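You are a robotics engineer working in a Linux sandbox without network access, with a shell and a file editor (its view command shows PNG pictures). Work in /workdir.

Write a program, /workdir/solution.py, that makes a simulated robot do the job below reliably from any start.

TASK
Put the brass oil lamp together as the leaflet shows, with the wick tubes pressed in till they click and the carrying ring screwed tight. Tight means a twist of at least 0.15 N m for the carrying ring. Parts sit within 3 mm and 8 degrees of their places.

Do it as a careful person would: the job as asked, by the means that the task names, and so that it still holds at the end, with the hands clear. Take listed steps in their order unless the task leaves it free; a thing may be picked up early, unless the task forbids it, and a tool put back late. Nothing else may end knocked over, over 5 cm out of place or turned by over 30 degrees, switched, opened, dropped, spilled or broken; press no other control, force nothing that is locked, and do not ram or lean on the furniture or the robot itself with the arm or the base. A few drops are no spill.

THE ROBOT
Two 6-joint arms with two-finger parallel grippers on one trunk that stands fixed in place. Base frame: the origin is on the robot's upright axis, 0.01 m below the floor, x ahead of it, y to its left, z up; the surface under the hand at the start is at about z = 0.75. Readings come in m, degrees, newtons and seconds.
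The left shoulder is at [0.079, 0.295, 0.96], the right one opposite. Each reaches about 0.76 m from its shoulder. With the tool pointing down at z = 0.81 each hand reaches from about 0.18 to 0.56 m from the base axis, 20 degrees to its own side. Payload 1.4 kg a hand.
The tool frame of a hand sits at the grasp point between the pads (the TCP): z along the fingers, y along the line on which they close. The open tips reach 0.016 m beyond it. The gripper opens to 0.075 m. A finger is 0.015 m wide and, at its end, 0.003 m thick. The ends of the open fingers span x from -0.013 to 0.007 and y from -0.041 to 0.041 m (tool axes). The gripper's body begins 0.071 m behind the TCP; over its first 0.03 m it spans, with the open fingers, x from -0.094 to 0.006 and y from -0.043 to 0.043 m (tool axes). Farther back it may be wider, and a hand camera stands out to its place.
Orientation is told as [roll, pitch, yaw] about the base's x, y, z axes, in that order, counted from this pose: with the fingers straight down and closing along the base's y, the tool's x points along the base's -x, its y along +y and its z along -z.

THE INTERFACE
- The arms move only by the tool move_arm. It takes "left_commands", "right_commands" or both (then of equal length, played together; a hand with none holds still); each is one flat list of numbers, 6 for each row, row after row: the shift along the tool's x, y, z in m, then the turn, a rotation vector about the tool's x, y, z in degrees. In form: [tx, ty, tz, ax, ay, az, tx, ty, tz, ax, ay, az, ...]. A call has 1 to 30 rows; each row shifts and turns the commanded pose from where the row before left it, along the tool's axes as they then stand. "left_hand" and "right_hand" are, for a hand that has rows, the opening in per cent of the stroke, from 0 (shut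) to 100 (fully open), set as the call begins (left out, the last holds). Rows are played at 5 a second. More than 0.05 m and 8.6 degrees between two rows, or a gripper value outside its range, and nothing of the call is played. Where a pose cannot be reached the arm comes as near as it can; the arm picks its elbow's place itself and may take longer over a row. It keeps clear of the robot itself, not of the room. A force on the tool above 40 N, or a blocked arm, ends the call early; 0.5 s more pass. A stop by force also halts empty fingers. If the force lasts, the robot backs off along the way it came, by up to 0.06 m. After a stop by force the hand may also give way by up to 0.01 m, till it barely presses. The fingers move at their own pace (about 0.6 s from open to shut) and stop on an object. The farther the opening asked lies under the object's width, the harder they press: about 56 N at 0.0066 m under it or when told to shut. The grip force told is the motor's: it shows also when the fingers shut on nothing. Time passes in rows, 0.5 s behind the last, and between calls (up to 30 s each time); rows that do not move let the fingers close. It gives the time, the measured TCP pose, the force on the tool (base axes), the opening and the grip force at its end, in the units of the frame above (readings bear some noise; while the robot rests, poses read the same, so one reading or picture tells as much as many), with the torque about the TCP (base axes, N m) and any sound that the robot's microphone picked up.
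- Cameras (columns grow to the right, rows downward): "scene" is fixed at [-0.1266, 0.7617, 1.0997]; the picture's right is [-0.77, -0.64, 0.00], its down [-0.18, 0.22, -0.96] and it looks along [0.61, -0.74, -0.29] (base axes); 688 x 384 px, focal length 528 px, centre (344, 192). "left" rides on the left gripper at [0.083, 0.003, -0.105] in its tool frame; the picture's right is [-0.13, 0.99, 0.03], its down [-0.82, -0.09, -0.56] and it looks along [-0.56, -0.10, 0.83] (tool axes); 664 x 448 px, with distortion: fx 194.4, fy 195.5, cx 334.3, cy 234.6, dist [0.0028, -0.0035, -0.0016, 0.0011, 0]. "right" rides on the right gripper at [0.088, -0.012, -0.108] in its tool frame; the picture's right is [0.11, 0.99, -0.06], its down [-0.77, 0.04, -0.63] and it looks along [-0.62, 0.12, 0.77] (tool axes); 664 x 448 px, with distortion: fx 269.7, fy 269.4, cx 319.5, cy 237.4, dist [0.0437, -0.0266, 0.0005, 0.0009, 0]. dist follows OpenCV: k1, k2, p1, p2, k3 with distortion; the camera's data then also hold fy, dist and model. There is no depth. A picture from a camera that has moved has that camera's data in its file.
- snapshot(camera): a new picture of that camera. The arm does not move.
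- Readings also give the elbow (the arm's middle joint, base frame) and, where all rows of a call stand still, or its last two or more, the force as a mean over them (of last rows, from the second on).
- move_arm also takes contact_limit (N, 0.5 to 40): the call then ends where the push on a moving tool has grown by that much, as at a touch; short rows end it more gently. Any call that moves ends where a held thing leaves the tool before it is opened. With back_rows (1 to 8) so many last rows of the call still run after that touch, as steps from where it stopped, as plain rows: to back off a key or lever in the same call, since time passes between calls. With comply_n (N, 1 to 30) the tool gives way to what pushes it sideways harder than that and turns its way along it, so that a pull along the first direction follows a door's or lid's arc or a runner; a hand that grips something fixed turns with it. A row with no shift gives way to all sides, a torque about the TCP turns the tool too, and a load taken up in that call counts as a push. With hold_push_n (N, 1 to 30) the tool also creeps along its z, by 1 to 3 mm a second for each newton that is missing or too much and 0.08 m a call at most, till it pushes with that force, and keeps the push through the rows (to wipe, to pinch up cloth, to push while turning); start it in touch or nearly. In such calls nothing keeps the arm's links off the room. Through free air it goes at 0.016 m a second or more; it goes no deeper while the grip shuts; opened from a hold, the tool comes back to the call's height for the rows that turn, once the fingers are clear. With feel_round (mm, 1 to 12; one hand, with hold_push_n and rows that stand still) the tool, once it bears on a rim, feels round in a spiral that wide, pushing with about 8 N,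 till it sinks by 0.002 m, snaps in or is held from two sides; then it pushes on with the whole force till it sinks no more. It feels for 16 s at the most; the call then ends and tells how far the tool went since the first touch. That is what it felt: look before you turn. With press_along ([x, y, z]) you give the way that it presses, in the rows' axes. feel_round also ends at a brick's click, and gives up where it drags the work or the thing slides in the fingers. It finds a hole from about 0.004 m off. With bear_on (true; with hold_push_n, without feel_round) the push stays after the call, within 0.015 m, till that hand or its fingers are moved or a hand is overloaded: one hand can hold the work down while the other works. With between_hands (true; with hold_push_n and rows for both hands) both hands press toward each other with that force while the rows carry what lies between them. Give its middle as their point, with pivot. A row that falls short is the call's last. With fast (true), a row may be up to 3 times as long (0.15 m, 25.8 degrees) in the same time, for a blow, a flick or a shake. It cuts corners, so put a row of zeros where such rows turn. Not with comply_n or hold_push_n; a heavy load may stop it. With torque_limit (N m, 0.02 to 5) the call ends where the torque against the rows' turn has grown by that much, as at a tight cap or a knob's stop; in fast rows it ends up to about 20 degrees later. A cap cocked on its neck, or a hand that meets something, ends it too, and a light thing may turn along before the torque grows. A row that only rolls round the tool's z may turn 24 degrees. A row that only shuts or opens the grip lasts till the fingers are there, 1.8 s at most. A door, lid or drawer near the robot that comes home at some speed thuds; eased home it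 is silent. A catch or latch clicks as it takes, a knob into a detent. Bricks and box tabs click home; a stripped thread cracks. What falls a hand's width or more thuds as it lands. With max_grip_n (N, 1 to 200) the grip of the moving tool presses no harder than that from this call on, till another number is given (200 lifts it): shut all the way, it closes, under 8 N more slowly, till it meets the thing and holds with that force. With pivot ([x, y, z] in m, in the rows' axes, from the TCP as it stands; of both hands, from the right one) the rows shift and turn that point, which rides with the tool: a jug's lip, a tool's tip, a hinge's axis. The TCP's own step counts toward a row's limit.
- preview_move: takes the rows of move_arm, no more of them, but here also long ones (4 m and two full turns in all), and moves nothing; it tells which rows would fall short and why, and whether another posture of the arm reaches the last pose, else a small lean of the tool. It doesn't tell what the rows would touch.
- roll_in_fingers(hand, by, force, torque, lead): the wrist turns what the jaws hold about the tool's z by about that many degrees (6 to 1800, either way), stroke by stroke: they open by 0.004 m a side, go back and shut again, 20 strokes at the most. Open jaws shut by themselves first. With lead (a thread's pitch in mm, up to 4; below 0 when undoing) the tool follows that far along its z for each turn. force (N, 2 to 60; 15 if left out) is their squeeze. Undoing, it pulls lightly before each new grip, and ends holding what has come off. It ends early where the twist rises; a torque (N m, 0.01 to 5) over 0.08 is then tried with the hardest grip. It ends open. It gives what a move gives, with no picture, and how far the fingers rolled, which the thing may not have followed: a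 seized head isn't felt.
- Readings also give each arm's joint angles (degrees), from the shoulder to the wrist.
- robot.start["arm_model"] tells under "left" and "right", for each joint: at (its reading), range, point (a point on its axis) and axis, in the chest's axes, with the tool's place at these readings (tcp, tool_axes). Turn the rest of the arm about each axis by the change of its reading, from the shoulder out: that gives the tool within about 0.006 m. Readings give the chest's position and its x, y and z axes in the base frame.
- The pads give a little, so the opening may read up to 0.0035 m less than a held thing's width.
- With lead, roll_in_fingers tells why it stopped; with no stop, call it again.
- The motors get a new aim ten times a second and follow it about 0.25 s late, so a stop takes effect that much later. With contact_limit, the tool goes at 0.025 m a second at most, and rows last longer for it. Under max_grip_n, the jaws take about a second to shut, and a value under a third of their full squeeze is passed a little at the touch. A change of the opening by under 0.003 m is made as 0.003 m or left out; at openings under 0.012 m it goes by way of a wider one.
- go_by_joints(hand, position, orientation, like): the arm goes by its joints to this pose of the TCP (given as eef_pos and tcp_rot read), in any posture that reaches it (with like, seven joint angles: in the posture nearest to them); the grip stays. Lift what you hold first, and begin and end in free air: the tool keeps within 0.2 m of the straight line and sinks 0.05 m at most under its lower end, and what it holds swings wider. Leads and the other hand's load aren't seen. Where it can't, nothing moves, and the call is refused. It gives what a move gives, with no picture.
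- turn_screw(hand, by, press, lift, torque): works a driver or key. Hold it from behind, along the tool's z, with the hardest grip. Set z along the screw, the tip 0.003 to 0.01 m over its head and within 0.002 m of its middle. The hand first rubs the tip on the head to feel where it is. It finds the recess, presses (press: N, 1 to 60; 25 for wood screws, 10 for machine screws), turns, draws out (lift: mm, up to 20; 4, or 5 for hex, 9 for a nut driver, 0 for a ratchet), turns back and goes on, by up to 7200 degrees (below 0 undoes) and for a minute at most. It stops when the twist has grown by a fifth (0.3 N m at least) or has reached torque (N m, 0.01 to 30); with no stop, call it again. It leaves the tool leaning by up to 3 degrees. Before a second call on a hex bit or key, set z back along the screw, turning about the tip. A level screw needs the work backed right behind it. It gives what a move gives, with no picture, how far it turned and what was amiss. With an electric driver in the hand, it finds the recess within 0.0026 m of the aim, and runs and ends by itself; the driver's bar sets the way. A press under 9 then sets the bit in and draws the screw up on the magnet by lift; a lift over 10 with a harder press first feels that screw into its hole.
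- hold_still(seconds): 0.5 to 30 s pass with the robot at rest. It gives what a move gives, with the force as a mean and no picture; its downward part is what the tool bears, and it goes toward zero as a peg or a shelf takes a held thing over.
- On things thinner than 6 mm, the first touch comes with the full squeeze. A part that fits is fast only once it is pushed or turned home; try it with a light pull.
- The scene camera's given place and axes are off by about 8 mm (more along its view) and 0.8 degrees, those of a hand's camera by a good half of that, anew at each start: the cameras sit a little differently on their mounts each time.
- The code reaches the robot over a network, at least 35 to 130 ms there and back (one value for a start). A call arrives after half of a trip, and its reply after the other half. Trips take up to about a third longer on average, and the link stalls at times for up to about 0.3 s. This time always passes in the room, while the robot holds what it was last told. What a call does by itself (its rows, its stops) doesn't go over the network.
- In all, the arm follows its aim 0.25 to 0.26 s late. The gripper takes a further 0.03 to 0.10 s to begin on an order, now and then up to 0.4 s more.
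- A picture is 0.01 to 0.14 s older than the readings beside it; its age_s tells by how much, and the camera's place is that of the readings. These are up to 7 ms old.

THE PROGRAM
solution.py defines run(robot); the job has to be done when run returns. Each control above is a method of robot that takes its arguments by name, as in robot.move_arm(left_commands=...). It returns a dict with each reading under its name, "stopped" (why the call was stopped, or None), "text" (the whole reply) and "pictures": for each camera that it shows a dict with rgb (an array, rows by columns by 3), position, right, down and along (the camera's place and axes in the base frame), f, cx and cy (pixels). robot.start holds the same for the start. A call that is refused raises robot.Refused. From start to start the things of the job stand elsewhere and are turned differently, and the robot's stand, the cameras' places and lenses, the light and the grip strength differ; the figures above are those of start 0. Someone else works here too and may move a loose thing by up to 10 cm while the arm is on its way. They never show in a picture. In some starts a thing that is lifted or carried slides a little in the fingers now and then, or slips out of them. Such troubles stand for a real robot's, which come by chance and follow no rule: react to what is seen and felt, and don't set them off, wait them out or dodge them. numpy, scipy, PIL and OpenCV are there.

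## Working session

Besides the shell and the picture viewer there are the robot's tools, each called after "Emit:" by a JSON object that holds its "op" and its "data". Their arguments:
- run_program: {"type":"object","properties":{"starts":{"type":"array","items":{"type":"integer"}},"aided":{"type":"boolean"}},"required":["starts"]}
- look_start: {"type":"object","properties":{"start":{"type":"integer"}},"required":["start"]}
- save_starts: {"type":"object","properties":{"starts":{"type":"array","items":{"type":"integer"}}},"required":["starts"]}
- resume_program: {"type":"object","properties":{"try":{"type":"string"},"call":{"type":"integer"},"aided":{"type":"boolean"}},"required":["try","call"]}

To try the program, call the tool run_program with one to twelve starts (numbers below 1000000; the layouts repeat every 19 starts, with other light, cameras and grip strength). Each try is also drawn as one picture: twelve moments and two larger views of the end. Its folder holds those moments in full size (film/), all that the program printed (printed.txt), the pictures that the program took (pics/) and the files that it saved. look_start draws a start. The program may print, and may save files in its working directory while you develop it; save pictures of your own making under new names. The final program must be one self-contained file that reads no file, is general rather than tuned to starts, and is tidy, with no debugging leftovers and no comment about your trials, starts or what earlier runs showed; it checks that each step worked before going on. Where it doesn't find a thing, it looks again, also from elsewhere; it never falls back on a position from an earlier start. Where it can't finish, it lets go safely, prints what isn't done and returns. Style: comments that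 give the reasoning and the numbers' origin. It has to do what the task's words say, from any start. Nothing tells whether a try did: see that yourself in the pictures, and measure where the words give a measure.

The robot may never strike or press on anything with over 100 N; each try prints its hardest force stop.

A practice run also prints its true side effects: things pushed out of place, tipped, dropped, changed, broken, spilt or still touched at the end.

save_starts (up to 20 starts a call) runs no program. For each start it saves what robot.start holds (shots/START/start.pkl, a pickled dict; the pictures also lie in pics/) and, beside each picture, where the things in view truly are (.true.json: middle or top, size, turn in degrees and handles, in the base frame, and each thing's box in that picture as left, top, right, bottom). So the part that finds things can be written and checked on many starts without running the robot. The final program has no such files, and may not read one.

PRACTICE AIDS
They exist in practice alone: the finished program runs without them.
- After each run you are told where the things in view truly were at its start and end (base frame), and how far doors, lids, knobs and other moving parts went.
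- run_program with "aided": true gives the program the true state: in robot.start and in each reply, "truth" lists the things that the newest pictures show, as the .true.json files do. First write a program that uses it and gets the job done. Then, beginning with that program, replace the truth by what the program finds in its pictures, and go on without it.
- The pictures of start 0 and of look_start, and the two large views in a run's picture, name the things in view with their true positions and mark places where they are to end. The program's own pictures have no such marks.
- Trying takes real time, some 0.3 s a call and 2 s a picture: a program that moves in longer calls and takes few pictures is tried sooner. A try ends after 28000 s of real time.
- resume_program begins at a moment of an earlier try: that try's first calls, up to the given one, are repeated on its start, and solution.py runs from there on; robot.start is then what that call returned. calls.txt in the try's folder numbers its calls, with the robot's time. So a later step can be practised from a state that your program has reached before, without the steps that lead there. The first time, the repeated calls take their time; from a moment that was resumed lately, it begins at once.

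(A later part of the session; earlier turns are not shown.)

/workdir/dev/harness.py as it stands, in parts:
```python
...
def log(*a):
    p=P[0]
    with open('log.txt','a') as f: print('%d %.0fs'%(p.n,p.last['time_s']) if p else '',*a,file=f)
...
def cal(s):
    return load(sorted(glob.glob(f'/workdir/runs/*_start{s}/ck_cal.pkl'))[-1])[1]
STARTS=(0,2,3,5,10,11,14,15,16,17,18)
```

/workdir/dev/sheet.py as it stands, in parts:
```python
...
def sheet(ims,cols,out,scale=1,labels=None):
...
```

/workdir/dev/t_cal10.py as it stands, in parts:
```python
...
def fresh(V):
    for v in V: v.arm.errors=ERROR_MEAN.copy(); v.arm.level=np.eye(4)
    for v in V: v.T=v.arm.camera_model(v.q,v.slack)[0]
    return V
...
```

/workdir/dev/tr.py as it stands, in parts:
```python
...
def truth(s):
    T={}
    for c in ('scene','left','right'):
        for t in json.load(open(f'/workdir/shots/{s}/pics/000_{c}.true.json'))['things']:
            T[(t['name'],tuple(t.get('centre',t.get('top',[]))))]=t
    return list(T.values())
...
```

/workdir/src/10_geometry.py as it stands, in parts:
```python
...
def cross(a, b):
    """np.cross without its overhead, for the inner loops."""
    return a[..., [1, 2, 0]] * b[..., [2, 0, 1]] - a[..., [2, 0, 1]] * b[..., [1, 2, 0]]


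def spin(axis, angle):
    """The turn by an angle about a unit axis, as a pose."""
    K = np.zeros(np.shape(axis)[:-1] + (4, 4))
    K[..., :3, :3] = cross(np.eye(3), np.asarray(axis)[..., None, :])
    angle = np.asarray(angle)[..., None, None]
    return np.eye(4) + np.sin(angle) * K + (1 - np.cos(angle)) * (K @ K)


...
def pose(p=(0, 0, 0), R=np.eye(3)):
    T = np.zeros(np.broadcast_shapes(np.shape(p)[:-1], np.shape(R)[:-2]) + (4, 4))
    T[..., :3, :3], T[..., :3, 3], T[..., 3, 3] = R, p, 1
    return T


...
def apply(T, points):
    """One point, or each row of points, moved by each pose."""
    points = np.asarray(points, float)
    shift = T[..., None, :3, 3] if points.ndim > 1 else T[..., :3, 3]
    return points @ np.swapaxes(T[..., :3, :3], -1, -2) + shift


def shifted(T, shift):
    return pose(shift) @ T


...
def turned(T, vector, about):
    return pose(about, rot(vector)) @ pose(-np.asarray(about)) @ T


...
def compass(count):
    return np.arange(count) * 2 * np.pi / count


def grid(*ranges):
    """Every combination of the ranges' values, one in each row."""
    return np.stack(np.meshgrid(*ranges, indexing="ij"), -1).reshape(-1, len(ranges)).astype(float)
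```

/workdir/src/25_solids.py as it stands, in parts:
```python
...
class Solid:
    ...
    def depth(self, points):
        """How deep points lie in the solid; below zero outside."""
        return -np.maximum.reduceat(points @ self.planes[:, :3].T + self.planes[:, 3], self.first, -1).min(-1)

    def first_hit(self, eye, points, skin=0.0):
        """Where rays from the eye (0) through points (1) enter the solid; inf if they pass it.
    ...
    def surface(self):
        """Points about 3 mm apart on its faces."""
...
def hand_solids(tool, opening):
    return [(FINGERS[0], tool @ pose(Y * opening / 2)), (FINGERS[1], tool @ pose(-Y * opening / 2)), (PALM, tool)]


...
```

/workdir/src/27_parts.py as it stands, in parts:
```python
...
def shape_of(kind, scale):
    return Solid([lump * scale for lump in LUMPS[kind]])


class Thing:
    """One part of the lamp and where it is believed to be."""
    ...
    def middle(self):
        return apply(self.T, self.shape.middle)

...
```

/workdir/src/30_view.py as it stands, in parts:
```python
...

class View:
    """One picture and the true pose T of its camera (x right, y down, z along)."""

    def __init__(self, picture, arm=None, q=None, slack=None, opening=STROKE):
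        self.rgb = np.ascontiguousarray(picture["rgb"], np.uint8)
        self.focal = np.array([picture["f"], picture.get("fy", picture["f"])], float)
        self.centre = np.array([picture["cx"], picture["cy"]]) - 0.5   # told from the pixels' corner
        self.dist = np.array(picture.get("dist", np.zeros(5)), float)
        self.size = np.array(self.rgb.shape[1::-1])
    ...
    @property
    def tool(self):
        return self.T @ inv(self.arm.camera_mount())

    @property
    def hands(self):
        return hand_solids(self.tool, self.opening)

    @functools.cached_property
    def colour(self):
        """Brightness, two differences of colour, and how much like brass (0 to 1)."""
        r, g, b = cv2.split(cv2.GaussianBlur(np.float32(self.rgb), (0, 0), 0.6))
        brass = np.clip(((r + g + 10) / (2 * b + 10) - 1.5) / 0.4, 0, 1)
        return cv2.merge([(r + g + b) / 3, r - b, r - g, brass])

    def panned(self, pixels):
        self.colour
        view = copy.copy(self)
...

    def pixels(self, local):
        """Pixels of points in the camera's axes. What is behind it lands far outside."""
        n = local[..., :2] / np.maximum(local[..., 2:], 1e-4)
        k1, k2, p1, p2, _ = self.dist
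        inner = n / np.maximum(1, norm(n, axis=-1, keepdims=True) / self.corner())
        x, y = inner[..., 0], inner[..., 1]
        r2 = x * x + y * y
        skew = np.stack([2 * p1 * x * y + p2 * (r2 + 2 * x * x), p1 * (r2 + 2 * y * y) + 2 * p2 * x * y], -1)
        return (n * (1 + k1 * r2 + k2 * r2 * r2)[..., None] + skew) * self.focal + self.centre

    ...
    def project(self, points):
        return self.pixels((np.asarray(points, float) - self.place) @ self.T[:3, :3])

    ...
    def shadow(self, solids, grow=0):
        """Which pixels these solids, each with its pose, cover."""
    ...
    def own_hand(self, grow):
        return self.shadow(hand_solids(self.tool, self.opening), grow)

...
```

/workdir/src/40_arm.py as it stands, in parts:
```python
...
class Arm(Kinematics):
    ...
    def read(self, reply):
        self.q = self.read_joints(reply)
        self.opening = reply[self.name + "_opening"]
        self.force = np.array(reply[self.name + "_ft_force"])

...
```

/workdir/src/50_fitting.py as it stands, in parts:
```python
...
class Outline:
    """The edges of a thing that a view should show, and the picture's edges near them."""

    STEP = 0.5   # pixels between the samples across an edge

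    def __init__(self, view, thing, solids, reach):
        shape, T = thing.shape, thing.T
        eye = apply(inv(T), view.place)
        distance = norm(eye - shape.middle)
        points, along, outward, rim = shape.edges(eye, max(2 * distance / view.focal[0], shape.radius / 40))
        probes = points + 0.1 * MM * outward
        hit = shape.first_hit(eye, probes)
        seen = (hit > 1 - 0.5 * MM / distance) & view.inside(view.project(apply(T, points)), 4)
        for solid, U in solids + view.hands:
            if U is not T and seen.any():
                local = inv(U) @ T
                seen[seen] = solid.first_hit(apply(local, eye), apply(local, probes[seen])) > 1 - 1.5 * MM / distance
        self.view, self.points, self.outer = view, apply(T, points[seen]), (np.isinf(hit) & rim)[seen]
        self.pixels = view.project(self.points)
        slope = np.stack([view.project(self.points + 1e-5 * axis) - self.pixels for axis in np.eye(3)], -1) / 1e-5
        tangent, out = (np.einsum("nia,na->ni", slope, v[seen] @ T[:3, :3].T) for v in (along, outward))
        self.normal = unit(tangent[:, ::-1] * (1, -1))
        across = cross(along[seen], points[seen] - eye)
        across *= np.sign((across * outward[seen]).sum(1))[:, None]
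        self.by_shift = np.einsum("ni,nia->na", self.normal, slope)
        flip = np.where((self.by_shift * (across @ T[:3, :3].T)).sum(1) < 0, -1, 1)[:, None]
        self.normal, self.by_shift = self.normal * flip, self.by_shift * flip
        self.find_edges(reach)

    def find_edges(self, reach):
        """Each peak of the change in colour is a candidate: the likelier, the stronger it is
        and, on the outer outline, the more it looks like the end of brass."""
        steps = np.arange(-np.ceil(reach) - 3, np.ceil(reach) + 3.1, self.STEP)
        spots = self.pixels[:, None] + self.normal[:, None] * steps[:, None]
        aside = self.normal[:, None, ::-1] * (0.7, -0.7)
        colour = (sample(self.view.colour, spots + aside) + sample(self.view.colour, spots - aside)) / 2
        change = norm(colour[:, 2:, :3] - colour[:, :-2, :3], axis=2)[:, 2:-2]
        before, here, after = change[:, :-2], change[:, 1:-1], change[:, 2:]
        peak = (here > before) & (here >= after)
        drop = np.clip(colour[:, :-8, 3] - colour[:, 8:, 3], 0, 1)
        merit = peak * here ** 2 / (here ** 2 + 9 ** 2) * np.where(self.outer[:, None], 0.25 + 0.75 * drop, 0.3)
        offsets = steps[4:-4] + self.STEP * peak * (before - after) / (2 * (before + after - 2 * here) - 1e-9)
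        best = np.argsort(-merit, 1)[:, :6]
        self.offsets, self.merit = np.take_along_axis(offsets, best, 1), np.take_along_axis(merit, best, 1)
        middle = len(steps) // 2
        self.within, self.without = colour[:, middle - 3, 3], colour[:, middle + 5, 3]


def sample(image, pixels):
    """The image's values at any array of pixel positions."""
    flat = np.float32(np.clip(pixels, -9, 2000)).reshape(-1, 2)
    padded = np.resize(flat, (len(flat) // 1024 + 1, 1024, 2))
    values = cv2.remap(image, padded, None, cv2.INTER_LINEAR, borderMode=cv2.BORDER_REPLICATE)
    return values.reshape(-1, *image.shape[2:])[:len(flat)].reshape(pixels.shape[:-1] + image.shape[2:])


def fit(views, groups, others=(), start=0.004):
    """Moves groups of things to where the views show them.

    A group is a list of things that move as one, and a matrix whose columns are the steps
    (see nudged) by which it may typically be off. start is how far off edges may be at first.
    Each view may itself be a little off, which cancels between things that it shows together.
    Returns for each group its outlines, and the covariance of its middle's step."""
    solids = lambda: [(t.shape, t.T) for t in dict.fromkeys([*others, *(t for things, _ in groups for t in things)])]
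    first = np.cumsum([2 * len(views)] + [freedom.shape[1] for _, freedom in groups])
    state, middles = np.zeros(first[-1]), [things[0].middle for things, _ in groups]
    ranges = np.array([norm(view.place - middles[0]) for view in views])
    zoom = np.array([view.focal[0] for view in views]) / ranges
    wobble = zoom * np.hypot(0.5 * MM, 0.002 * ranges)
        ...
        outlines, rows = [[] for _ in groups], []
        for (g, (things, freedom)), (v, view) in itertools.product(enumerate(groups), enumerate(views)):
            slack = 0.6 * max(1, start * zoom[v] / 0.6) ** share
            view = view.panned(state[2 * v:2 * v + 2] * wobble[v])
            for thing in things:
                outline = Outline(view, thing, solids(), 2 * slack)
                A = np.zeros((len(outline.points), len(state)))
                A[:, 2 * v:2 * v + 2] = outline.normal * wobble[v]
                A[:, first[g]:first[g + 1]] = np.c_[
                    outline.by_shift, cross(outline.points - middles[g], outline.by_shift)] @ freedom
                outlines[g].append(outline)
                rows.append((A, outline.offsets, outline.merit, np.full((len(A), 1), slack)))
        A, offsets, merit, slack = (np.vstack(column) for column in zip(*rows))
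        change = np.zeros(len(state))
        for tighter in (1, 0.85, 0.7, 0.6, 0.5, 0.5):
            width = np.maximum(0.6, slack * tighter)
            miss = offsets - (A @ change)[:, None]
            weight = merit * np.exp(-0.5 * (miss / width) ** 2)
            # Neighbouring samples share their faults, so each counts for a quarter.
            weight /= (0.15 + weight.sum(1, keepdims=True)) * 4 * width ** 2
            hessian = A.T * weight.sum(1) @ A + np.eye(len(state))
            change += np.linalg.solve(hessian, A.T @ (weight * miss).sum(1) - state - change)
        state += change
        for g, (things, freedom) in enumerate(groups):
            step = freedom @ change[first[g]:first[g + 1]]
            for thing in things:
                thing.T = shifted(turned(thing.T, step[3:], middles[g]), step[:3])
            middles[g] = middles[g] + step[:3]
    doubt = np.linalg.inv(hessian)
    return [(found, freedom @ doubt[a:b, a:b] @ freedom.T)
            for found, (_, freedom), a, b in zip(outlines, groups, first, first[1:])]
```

View /workdir/tmp/a.png

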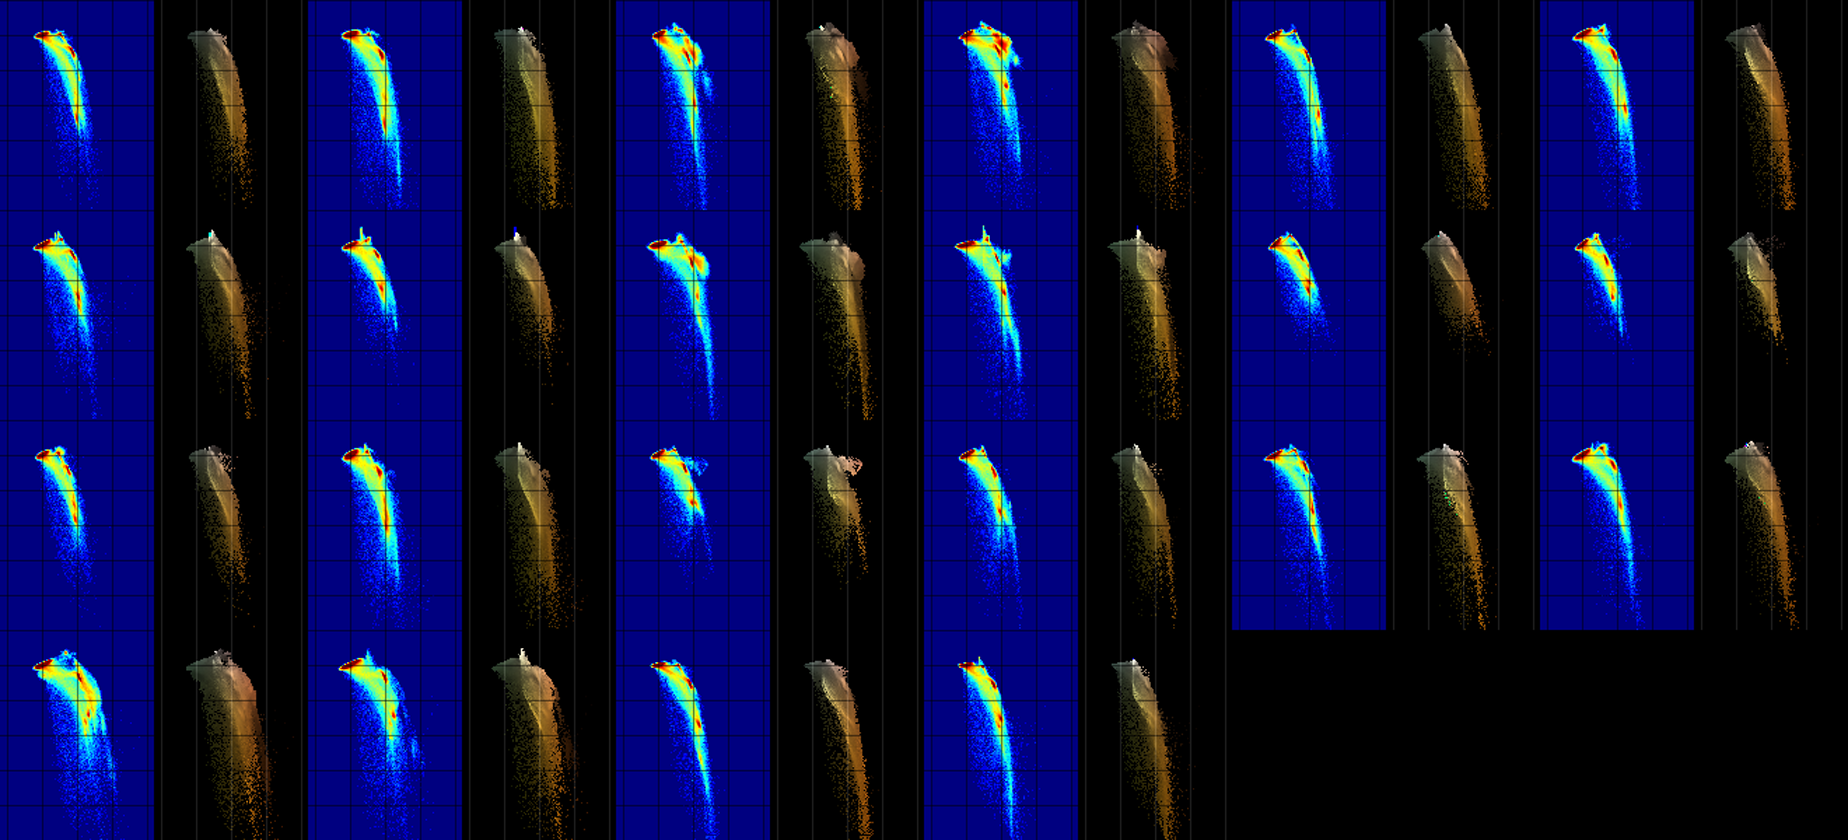

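```bash
cd /workdir && python - <<'E'
p='/workdir/src/30_view.py'; s=open(p).read()
a=s.index("    @functools.cached_property\n    def colour"); b=s.index("    def pixels(self")
s=s[:a]+'''    def classify(self):
        """Tells brass and bare table (0 to 255) by their hues against the table's own, which
        takes out the camera's cast. Brass, even where it mirrors the table, lacks blue; wood
        does too, but only by 0.55 of what it has in red."""
        smooth = cv2.GaussianBlur(self.rgb, (0, 0), 0.6)
        r, g, b = cv2.split(np.log((smooth + np.float32(4)) / np.float32(self.arm.table_colour + 4)))
        red, yellow = r - g, g - b
        brass = np.clip((yellow - 0.55 * np.maximum(red, 0) - 0.08) / 0.12, 0, 1)
        bare = np.clip(np.minimum(np.minimum(0.15 - red, 0.14 - np.abs(yellow)), 0.12 - 0.2 * g) / 0.06, 0, 1)
        self.colour, self.bare = np.dstack([smooth, np.uint8(255 * brass)]), np.uint8(255 * bare)

    def panned(self, pixels):
        view = copy.copy(self)
        view.centre = self.centre + pixels
        return view

'''+s[b:]
s=s.replace("return self.shadow(hand_solids(self.tool, self.opening), grow)","return self.shadow(self.hands, grow)")
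s=s.replace('''class View:''','''def sample(image, pixels):
    """The image's values at any array of pixel positions."""
    flat = np.float32(np.clip(pixels, -9, 2000)).reshape(-1, 2)
    padded = np.resize(flat, (len(flat) // 1024 + 1, 1024, 2))
    values = cv2.remap(image, padded, None, cv2.INTER_LINEAR, borderMode=cv2.BORDER_REPLICATE)
    return np.float32(values.reshape(-1, *image.shape[2:])[:len(flat)]).reshape(pixels.shape[:-1] + image.shape[2:])


class View:''')
open(p,'w').write(s)
p='/workdir/src/50_fitting.py'; s=open(p).read()
a=s.index("def sample("); b=s.index("def fit(")
s=s[:a]+'''def freedom(shift=0.0, lift=0.0, tilt=0.0, yaw=0.0, size=0.0):
    """Columns by which a thing may typically be off: three shifts, three turns, and its size."""
    return np.diag([shift, shift, lift, tilt, tilt, yaw, size])


'''+s[b:]
s=s.replace("""        change = norm(colour[:, 2:, :3] - colour[:, :-2, :3], axis=2)[:, 2:-2]
""","""        tones, brass = colour[..., :3] @ self.TONES.T, colour[..., 3] / 255
        change = norm(tones[:, 4:-2] - tones[:, 2:-4], axis=2)
""").replace("np.clip(colour[:, :-8, 3] - colour[:, 8:, 3], 0, 1)","np.clip(brass[:, :-8] - brass[:, 8:], 0, 1)")
s=s.replace("""        middle = len(steps) // 2
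        self.within, self.without = colour[:, middle - 3, 3], colour[:, middle + 5, 3]
""","""        # Shapes are true to about 0.3 mm.
        width = np.hypot(0.7, 0.3 * MM * norm(self.by_shift, axis=1, keepdims=True))
        self.support = (self.merit * np.exp(-0.5 * (self.offsets / width) ** 2)).max(1)[self.outer]
""")
s=s.replace("across an edge\n","across an edge\n    TONES = np.array([[1 / 3, 1 / 3, 1 / 3], [1, 0, -1], [1, -1, 0]])   # hue counts more than gleam\n")
s=s.replace("""        tangent, out = (np.einsum("nia,na->ni", slope, v[seen] @ T[:3, :3].T) for v in (along, outward))
""","""        tangent = np.einsum("nia,na->ni", slope, along[seen] @ T[:3, :3].T)
""")
s=s.replace("""                A[:, first[g]:first[g + 1]] = np.c_[
                    outline.by_shift, cross(outline.points - middles[g], outline.by_shift)] @ freedom
""","""                lever, pull = outline.points - middles[g], outline.by_shift
                A[:, first[g]:first[g + 1]] = np.c_[pull, cross(lever, pull), (lever * pull).sum(1)] @ play
""")
s=s.replace("""                thing.T = shifted(turned(thing.T, step[3:], middles[g]), step[:3])
""","""                T = turned(thing.T, step[3:6], middles[g])
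                thing.T = shifted(T, step[:3] + step[6] * (T[:3, 3] - middles[g]))
                thing.scale = round(thing.scale + step[6], 3)
""")
i=s.index("def fit("); s=s[:i]+s[i:].replace("freedom","play").replace("""and a matrix whose columns are the steps
    (see nudged) by which it may typically be off. start is how far off edges may be at first.""","""and its freedom. start is how far off edges
    may be at first.""")
open(p,'w').write(s)
E
cat > src/55_search.py <<'E'
# ----------------------------------------------------------------- finding

PARTS = {"foot": 1, "baluster": 1, "dish": 1, "ball": 1, "font": 1, "tube": 4, "cap": 4,
         "lid": 1, "arm": 1, "ring": 1, "shield": 2}
FOLD = {"font": 4, "arm": 2, "ring": 2, "shield": 2}   # the other parts are round
# The tilts from upright (degrees, about its x axis) at which a part can rest.
RESTS = {"baluster": (0, 88, 102, 180), "ball": (0, 90), "tube": (90, 0), "cap": (0, 90), "lid": (0, 135, 180),
         "dish": (0, 172), "font": (0, 180), "arm": (0, 85), "ring": (0, 95), "shield": (0, 94)}


def resting_poses(kind, scale, odd):
    """The ways in which a part can lie, about its middle; only the usual ones unless odd."""
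    shape, poses = shape_of(kind, scale), []
    for tilt in RESTS.get(kind, (0,))[:None if odd or kind == "cap" else 1]:
        fold = FOLD.get(kind, np.inf) if tilt % 180 == 0 else 1
        count = max(1, int(np.ceil(2 * np.pi * shape.radius / 0.007 / fold)))
        poses += list(spin(Z, compass(count) / fold) @ spin(X, rad(tilt)) @ pose(-shape.middle))
    return np.array(poses)


class Evidence:
    """For each small cell of a box, whether the views show brass there that no known thing
    accounts for (up to 1), or show that there is none (down to -1)."""

    CELL = 0.0025

    def __init__(self, views, low, high, allowed):
        self.views, self.low = views, np.asarray(low)
        self.size = 4 * np.int32(np.ceil((high - self.low) / (4 * self.CELL)))
        self.brass = [np.dstack([v.colour[..., 3], np.uint8(~v.own_hand(2))]) for v in views]
        coarse = grid(*[np.arange(0, n, 4) for n in self.size])
        coarse = coarse[allowed(self.place(coarse + 1.5))]
        grown = [np.dstack([cv2.dilate(b[..., 0], np.ones((2 * int(0.007 * self.zoom(v)) + 1,) * 2)), b[..., 1]])
                 for v, b in zip(views, self.brass)]
        coarse = coarse[self.absence(self.place(coarse + 1.5), grown) < 0.3]
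        self.cells = np.int32(coarse[:, None] + grid(*[range(4)] * 3)).reshape(-1, 3)
        self.cells = self.cells[self.absence(self.place(self.cells), self.brass) < 0.6]
        self.value = 1 - 2 * self.absence(self.place(self.cells), self.brass) / 0.6

    def place(self, cells):
        return self.low + (cells + 0.5) * self.CELL

    def zoom(self, view):
        nearest = np.clip(view.place, self.low, self.low + self.size * self.CELL)
        return view.focal[0] / max(0.12, norm(view.place - nearest))

    def absence(self, points, images):
        """The share of the views that show no brass at each point; nearer ones count more."""
        self.pixels = [np.float32(view.project(points)) for view in self.views]
        weights, brass = np.zeros((2, len(self.views), len(points)), np.float32)
        for k, (view, image, pixels) in enumerate(zip(self.views, images, self.pixels)):
            brass[k], free = sample(image, pixels).T
            weights[k] = free * view.inside(pixels) / (0.02 + ((points - view.place) ** 2).sum(1))
        self.unexplained = weights / (weights.sum(0) + 1e-9) * brass / 255
        return np.where((weights > 0).sum(0) >= 2, 1 - self.unexplained.sum(0), 1)

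    def explain(self, things):
        for view, pixels, share in zip(self.views, self.pixels, self.unexplained):
            share *= 1 - sample(np.uint8(view.shadow([(t.shape, t.T) for t in things], 1)), pixels)
        self.fresh = np.minimum(self.value, self.value * np.minimum(1, 2 * self.unexplained.sum(0)))
        for thing in things:   # nothing can be where a known thing is
            near = np.flatnonzero(norm(self.place(self.cells) - thing.middle, axis=1) < thing.shape.radius)
            for part in np.array_split(near, len(near) // 5000 + 1):
                self.value[part[thing.shape.depth(apply(inv(thing.T), self.place(self.cells[part]))) > 0.005]] = -0.3
        self.field = np.full(self.size, -1, np.float32)
        self.field[tuple(self.cells.T)] = np.minimum(self.fresh, self.value)

    def candidates(self, kind, scale, odd, floor):
        """For each way of lying, the place where a part covers most of it: (cover, pose), best first."""
        shape, found = shape_of(kind, scale), []
        points = shape.surface[shape.surface[:, 2] < 0.075]   # the rod is not brass
        points = points[np.linspace(0, len(points) - 1, 160).astype(int)]
        key = points[np.argmin(norm(points - points.mean(0), axis=1))]
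        seeds = self.cells[self.fresh > 0.3 * self.fresh.max(initial=0.1)]
        for T in resting_poses(kind, scale, odd):
            offsets = np.int32(np.round((points - key) @ T[:3, :3].T / self.CELL))
            lowest = self.place(seeds)[:, 2] + offsets[:, 2].min() * self.CELL - floor
            places = seeds[(lowest > -0.012) & (lowest < 0.035)]
            for step, kept in ((16, 1500), (4, 200), (1, 1)):
                cover = self.cover(places[:, None] + offsets[::step])
                places = places[np.argsort(-cover)[:kept]]
            if len(places):
                found.append((cover.max(), shifted(T, self.place(places[0]) - apply(T, key))))
        return sorted(found, key=lambda candidate: -candidate[0])

    def cover(self, cells):
        return self.field.ravel()[np.ravel_multi_index(np.moveaxis(cells, -1, 0), self.size, mode="clip")].mean(-1)
E
cat > src/53_table.py <<'E'
# ------------------------------------------------------------------- table

def learn_table_colours(views):
    """Each camera's colour of the table, which fills most of the space before the robot."""
    spots = grid(np.arange(0.36, 0.56, 0.01), np.arange(-0.45, 0.45, 0.01), [0.75])
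    for arm in dict.fromkeys(view.arm for view in views):
        colours = []
        for view in (v for v in views if v.arm is arm):
            pixels = view.project(spots)
            pixels = pixels[view.inside(pixels) & (sample(np.uint8(view.own_hand(6)), pixels) == 0)]
            colours.append(sample(view.rgb, pixels))
        arm.table_colour = np.median(np.vstack(colours), 0)
    for view in views:
        view.classify()


class Table:
    """The table top, and how high anything other than the lamp's parts stands on it."""

    CELL = 0.005
    XS, YS = np.arange(0.1, 0.95, CELL), np.arange(-0.85, 0.85, CELL)   # as far as the arms reach
    TALL = 0.1

    def __init__(self, views):
        self.views = views
        self.masks = [np.dstack([v.bare, np.uint8(~v.own_hand(6))]) for v in views]
        self.spots = grid(self.XS, self.YS)
        # At the top's height the views agree best on where its edges are.
        heights = np.arange(0.71, 0.781, 0.005)
        votes = [self.votes(np.c_[self.spots[::7], np.full(len(self.spots[::7]), z)]) for z in heights]
        self.z = heights[np.argmin([np.sum(bare * (seen - bare) / (seen + 1)) for bare, seen in votes])]
        self.carve([])

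    def votes(self, points):
        """How many views show bare table at each point, and how many show the point at all."""
        bare, seen = np.zeros((2, len(points)))
        for view, mask in zip(self.views, self.masks):
            pixels = view.project(points)
            inside = view.inside(pixels)
            value, free = sample(mask, pixels[inside]).T
            bare[inside] += free * value / 255
            seen[inside] += free
        return bare, seen

    def carve(self, parts):
        """A spot is taken up from the table to the height at which the table shows behind it."""
        heights, taken = np.zeros(len(self.spots)), np.arange(len(self.spots))
        for height in np.arange(0.002, self.TALL + 0.004, 0.004):
            bare, seen = self.votes(np.c_[self.spots[taken], np.full(len(taken), self.z + height)])
            taken = taken[bare < 0.6 + 0.1 * seen]
            heights[taken] = height + 0.002
        heights = heights.reshape(len(self.XS), -1)
        labels, _ = ndimage.label(ndimage.binary_opening(heights == 0, iterations=3))
        bare = np.argwhere(labels == np.argmax(np.bincount(labels[labels > 0])))
        corners = cv2.boxPoints(cv2.minAreaRect(np.float32(bare[:, ::-1])))
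        top = cv2.fillConvexPoly(np.zeros(heights.shape, np.uint8), np.int32(corners.round()), 1) > 0
        tall = ndimage.binary_opening(heights >= self.TALL, iterations=3) | ~top
        self.margin = ndimage.distance_transform_edt(~tall) * self.CELL
        # The only tall thing on the table is the leaflet, which leans back by 30 degrees.
        heights[tall] = np.minimum(0.28, 0.02 + 2 * ndimage.distance_transform_edt(tall) * self.CELL)[tall]
        # Beyond the far and side edges there may be walls; between table and robot there is air.
        near = np.vstack([corners, [(self.cell((0, y))[1], 0) for y in (-0.6, 0.6)]])
        room = cv2.fillConvexPoly(np.zeros(heights.shape, np.uint8), cv2.convexHull(np.int32(near)), 1)
        heights[~top] = np.where(ndimage.binary_dilation(room, iterations=2), 0, 0.2)[~top]
        if parts:
            nearest = cKDTree(np.vstack([apply(t.T, t.shape.surface)[:, :2] for t in parts])).query(self.spots)[0]
            own = (nearest.reshape(heights.shape) < 0.009) & ~tall
            heights[own] = 0
        self.heights = heights
        lowest = ndimage.minimum_filter(heights, 3).ravel()
        levels = [np.c_[self.spots, np.full(len(lowest), h)][(lowest < h) & (h < heights.ravel())]
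                  for h in np.arange(0.005, 0.28, 0.006)]
        self.points = np.vstack(levels + [np.c_[self.spots, heights.ravel()][heights.ravel() > 0]]) + self.z * Z

    def cell(self, points):
        cells = np.round((np.asarray(points)[..., :2] - (self.XS[0], self.YS[0])) / self.CELL)
        return tuple(np.moveaxis(np.int32(np.clip(cells, 0, (len(self.XS) - 1, len(self.YS) - 1))), -1, 0))

    def holds(self, points):
        return self.margin[self.cell(points)] > 0
E
cd dev; cat > t_d1.py <<'E'
from rect import *; import tr
I=[]
for s in STARTS:
    rig=cal(s); V=rig.landmarks.views; t=time.time(); learn_table_colours(V); tb=Table(V)
    print(s,tb.z.round(3),[t for t in tr.truth(s) if t['name']=='lamp foot'][0]['foot_top_z'][0],len(tb.points),round(time.time()-t,1))
    I.append(cv2.applyColorMap(np.uint8(np.sqrt(tb.heights/.28)*255),cv2.COLORMAP_TURBO)[::-1,::-1])
sheet(I,3,'../tmp/a.png',1.85,STARTS)
E
python t_d1.py
```

```text
0 0.755 0.75 58994 3.3
2 0.735 0.731 47209 3.4
3 0.75 0.744 58314 3.3
5 0.75 0.745 51627 3.2
10 0.735 0.731 59126 3.4
11 0.75 0.742 60145 3.3
14 0.745 0.738 65582 3.3
15 0.75 0.747 57532 3.3
16 0.755 0.748 62348 3.4
17 0.75 0.745 50591 3.2
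18 0.755 0.749 59888 3.2
```

View /workdir/tmp/a.png

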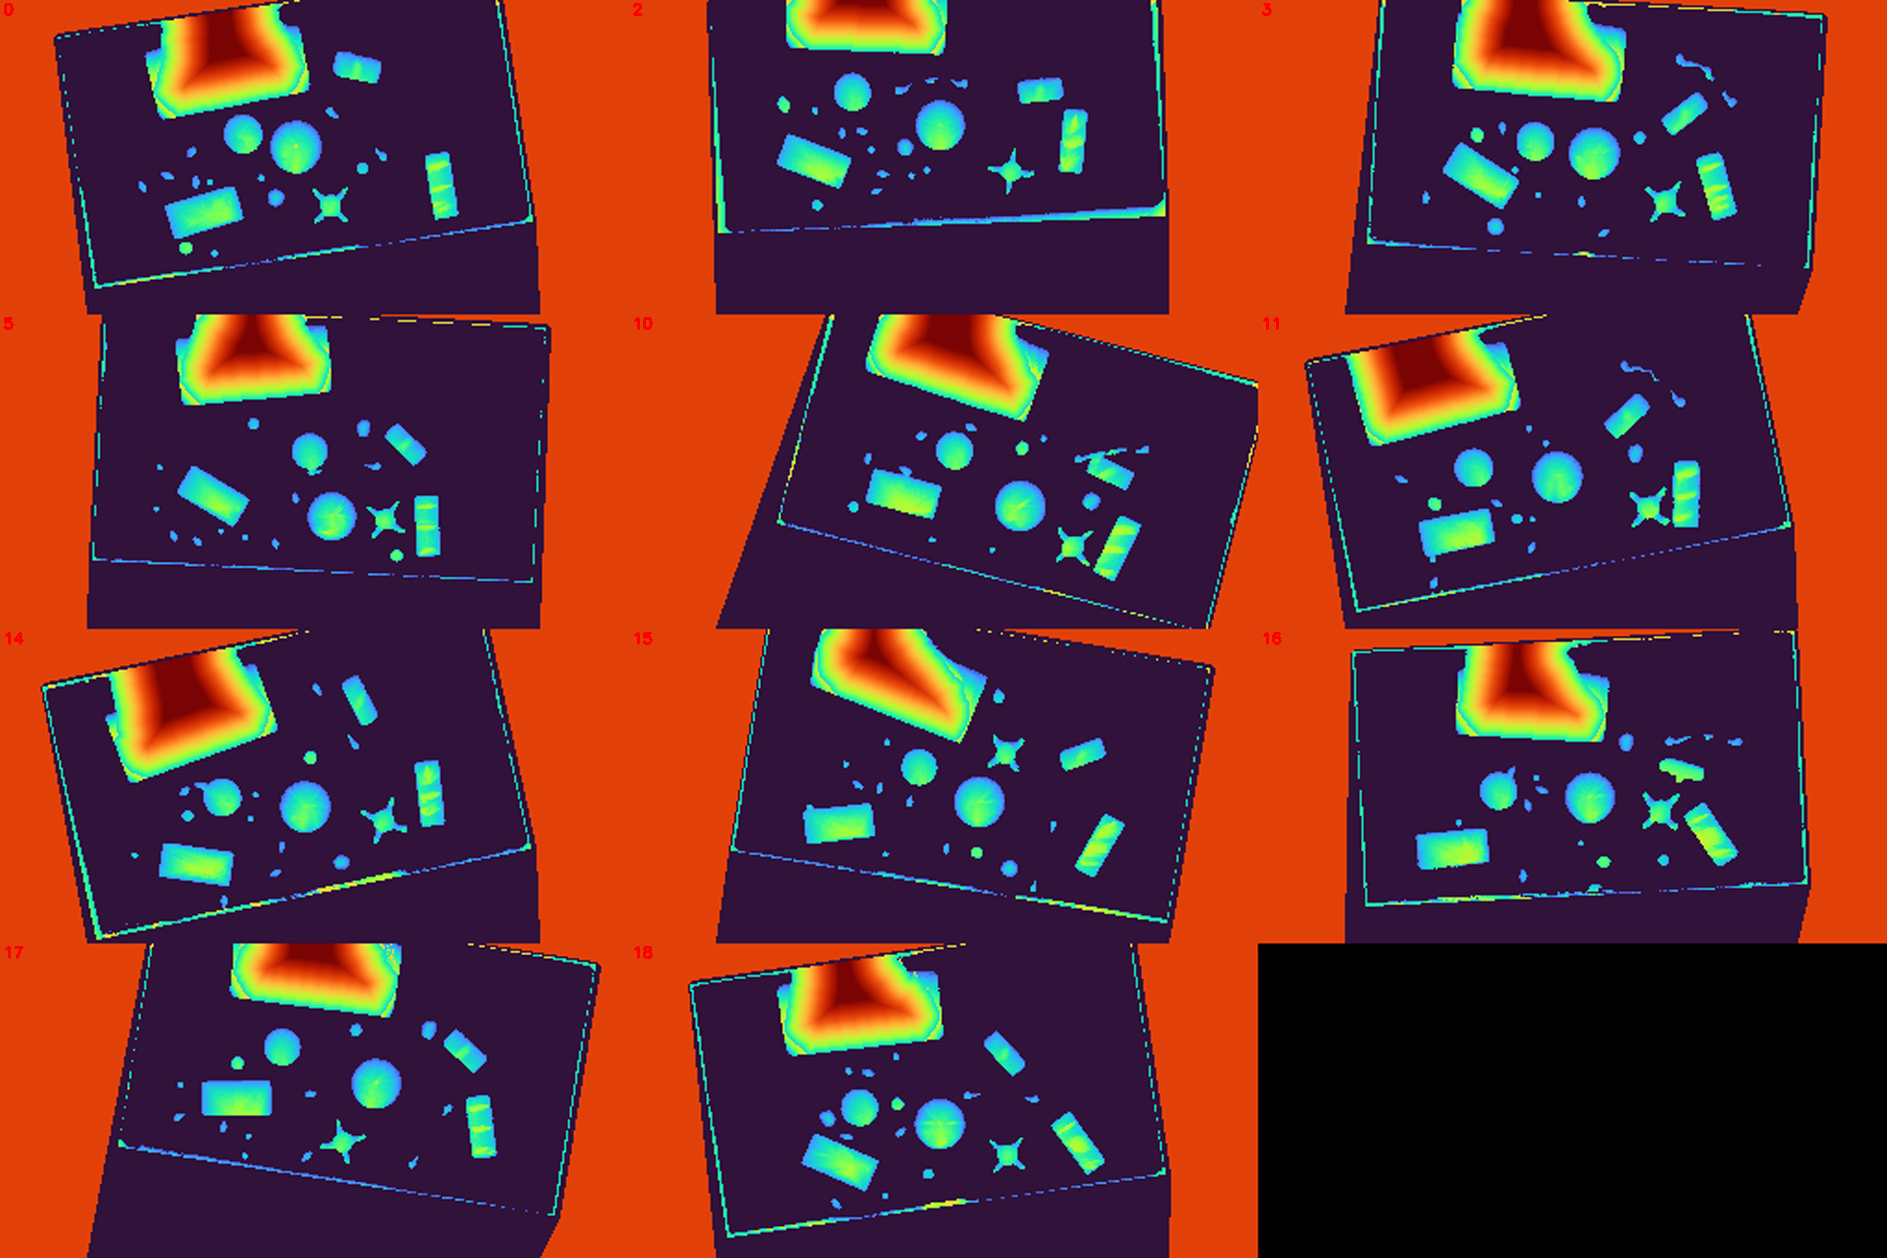

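```bash
cd /workdir && cat >> src/55_search.py <<'E'


def best_views(views, point, count):
    """The views that show a point largest."""
    def zoom(view):
        free = all(np.isinf(solid.first_hit(apply(inv(T), view.place), apply(inv(T), [point])))
                   for solid, T in view.hands)
        return free * view.inside(view.project(point), 8) * view.focal[0] / norm(view.place - point)
    return sorted(views, key=zoom)[-count:]


def likeness(outlines):
    """How well outlines lie on edges of brass: about 0.8 if they are right, 0.1 by chance."""
    support = np.concatenate([outline.support for outline in outlines])
    return support.sum() / (len(support) + 5)


def best_fitting(guesses, views, others, play, start=0.003):
    """Fits each guess, and returns the best with its likeness."""
    scores = [likeness(fit(views, [([guess], play)], others, start)[0][0]) for guess in guesses]
    log('    guesses', [(g.kind, round(s, 2)) for g, s in zip(guesses, np.array(scores).tolist())])
    return guesses[np.argmax(scores)], max(scores)


def find_parts(views, evidence, wanted, known, scale, floor, odd=False):
    """Finds as many of the wanted kinds as it can: large ones first, since a small part's
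    shape would fit into their brass too."""
    found, wanted = [], sorted(wanted, key=lambda kind: -len(shape_of(kind, scale).surface))
    while wanted:
        evidence.explain(known + found)
        kinds = {"cap", "tube"} & set(wanted) if wanted[0] in ("cap", "tube") else wanted[:1]
        ranked = {kind: evidence.candidates(kind, scale, odd, floor) for kind in kinds}
        guesses = sorted(((cover, Thing(kind, T, scale)) for kind in kinds for cover, T in ranked[kind]),
                         key=lambda guess: -guess[0])
        if not guesses:
            break
        place = guesses[0][1].middle
        log('  cover', wanted[0], round(guesses[0][0], 2), place)
        if len(kinds) > 1 or odd:
            guesses = [(cover, Thing(kind, T, scale)) for kind in kinds
                       for cover, T in evidence.candidates(kind, scale, odd, floor, place)[:5]]
        else:
            guesses = guesses[:5]
        thing, score = best_fitting([g for _, g in guesses], best_views(views, place, 6), known + found,
                                    freedom(0.003, 0.003, 0.01, 0.2))
        thing.score = score
        wanted.remove(thing.kind)
        found.append(thing)
    return found
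E
python - <<'E'
p='/workdir/src/55_search.py'; s=open(p).read()
s=s.replace("def candidates(self, kind, scale, odd, floor):","def candidates(self, kind, scale, odd, floor, near=None):")
s=s.replace("""        for T in resting_poses(kind, scale, odd):
""","""        if near is not None:
            seeds = seeds[norm(self.place(seeds) - near, axis=1) < shape.radius]
        for T in resting_poses(kind, scale, odd):
""")
open(p,'w').write(s)
p='/workdir/src/53_table.py'; s=open(p).read()
s=s.replace("""np.int32(corners.round()), 1) > 0
""","""np.int32(corners.round()), 1)
        top = ndimage.binary_erosion(top, iterations=1)
""")
s=s.replace("""        if parts:
""","""        heights[top & ~tall & ~ndimage.binary_erosion(top, iterations=4)] = 0   # the edge's own blur
        if parts:
""")
s=s.replace("for bare, seen in votes])]\n","for bare, seen in votes])] - 0.005\n").replace("where its edges are.","where its edges are (things on it add 5 mm).")
open(p,'w').write(s)
E
cd dev; cat > t_d2.py <<'E'
from rect import *; import tr
def compare(F,s):
    T=tr.truth(s); out=[]
    for t in F:
        c=min(T,key=lambda x:norm(np.array(x['centre'])-t.middle)); d=t.middle-c['centre']
        out.append('%s%s %.2f %s'%(t.kind,'/' if abs(t.T[2,2])<.7 else '',getattr(t,'score',0),('ok' if t.kind in c['name'] else 'WRONG '+c['name'])+('' if norm(d)<.009 else ' d%.0f'%(norm(d)*1e3)) if norm(d)<.02 else '? %s'%t.middle.round(3)))
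    return '; '.join(out)
if __name__=='__main__':
  for s in [int(a) for a in sys.argv[1:]] or STARTS:
    rig=cal(s); V=rig.landmarks.views; learn_table_colours(V); tb=Table(V); t=time.time(); log('START',s)
    ev=Evidence(V,np.array([.1,-.85,tb.z-.008]),np.array([.95,.85,tb.z+.09]),tb.holds); t1=time.time()-t
    F=find_parts(V,ev,[k for k,n in PARTS.items() for _ in range(n)],[],.98,tb.z)
    print(s,len(ev.cells),round(t1,1),round(time.time()-t,1),compare(F,s))
E
rm -f log.txt; python t_d2.py 0 14 & python t_d2.py 3 5; wait
```

```text
3 192140 2.3 13.6 foot 0.55 ok; font 0.45 ok; dish 0.73 ok; arm 0.45 ok; baluster 0.67 ok; lid 0.81 ok; shield 0.43 ok; shield 0.39 ok; ring 0.45 ? [ 0.4   -0.41   0.789]; ball 0.48 ok; cap/ 0.35 WRONG wick tube; cap 0.37 ok; tube/ 0.48 ok; cap/ 0.30 ? [0.415 0.395 0.753]; cap/ 0.29 WRONG wick tube; tube/ 0.53 ? [0.577 0.138 0.746]; tube/ 0.37 ? [0.584 0.059 0.74 ]; tube/ 0.21 WRONG snuffer cap d10
5 146398 1.7 13.1 foot 0.31 ok; font 0.06 WRONG drip dish d13; dish 0.19 ok d20; arm 0.07 WRONG four-spout oil font d20; baluster 0.11 WRONG four-spout oil font d15; lid 0.12 WRONG four-spout oil font d16; shield 0.11 WRONG brass baluster; shield 0.42 ok; ring 0.19 WRONG ribbed ball d11; ball 0.22 WRONG font lid d10; cap 0.47 ? [ 0.307 -0.304  0.777]; cap/ 0.34 WRONG shade arm d14; cap 0.26 WRONG brass baluster d13; cap/ 0.22 WRONG brass baluster; tube/ 0.28 ok; tube/ 0.17 WRONG four-spout oil font d19; tube/ 0.41 WRONG ribbed ball; tube/ 0.20 ? [ 0.427 -0.144  0.765]
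0 220949 2.7 16.0 foot 0.48 ok; font 0.41 ok; dish 0.59 ok; arm 0.52 ok; baluster 0.22 WRONG font lid d10; lid 0.07 WRONG ribbed ball; shield 0.58 ok; shield 0.55 ok; ring 0.58 ? [ 0.388 -0.337  0.798]; ball 0.32 WRONG font lid d16; cap 0.42 ok; cap/ 0.39 WRONG wick tube; tube/ 0.19 WRONG brass baluster d13; cap 0.50 ok; cap 0.63 ok; tube/ 0.38 ? [0.565 0.111 0.745]; tube/ 0.44 ? [0.573 0.232 0.755]; tube/ 0.41 WRONG font lid d19
14 176181 2.3 13.9 foot 0.54 ok; font 0.42 ok; dish 0.63 ok; arm 0.45 ok; baluster 0.56 ok; lid 0.71 ok; shield 0.48 ok; shield 0.49 ok; ring 0.19 WRONG ribbed ball d12; ball 0.42 ok; cap 0.32 ? [ 0.454 -0.303  0.763]; tube/ 0.37 ok; cap/ 0.53 ? [0.47  0.085 0.74 ]; cap/ 0.63 ? [0.503 0.076 0.738]; cap/ 0.58 ? [0.432 0.073 0.741]; tube/ 0.17 ? [ 0.437 -0.205  0.738]; tube/ 0.31 ? [0.287 0.102 0.745]; tube/ 0.26 ok d10
```

```bash
cd /workdir/dev; cat >> rect.py <<'E'
def draw(v,things,k=1.4,mask=False):
    im=cv2.resize(v.rgb[...,::-1] if not mask else np.dstack([v.colour[...,0]//2,v.bare//3,v.colour[...,3]]),None,fx=k,fy=k,interpolation=cv2.INTER_CUBIC)
    for t in things:
        for p in Outline(v,t,[(x.shape,x.T) for x in things],1).pixels: cv2.circle(im,tuple(np.int32(((p+.5)*k-.5)*16)),8,(255,255,0),-1,cv2.LINE_AA,4)
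    return im[::-1,::-1]
E
python - <<'E'
from rect import *
rig=cal(5); V=rig.landmarks.views; learn_table_colours(V); tb=Table(V); sol.log=print
ev=Evidence(V,np.array([.1,-.85,tb.z-.008]),np.array([.95,.85,tb.z+.09]),tb.holds)
F=find_parts(V,ev,['foot','font'],[],.98,tb.z); print([t.T[:3,3] for t in F],tb.z)
f=ev.field; 
I=[draw(V[10],F),draw(V[10],F,mask=True),draw(V[26],F,mask=True),cv2.resize(cv2.applyColorMap(np.uint8((f.max(2)+1)*127),cv2.COLORMAP_TURBO)[::-1,::-1],None,fx=1.36,fy=1.36)]
sheet(I,2,'../tmp/a.png')
E
```

```text
  cover foot 0.32 [ 0.4107 -0.0458  0.8338]
    guesses [('foot', 0.31)]
  cover font 0.31 [0.5745 0.0163 0.7516]
    guesses [('font', 0.05), ('font', 0.06), ('font', 0.05), ('font', 0.06), ('font', 0.05)]
[array([ 0.4075, -0.0522,  0.7352]), array([0.5765, 0.0232, 0.7291])] 0.745
```

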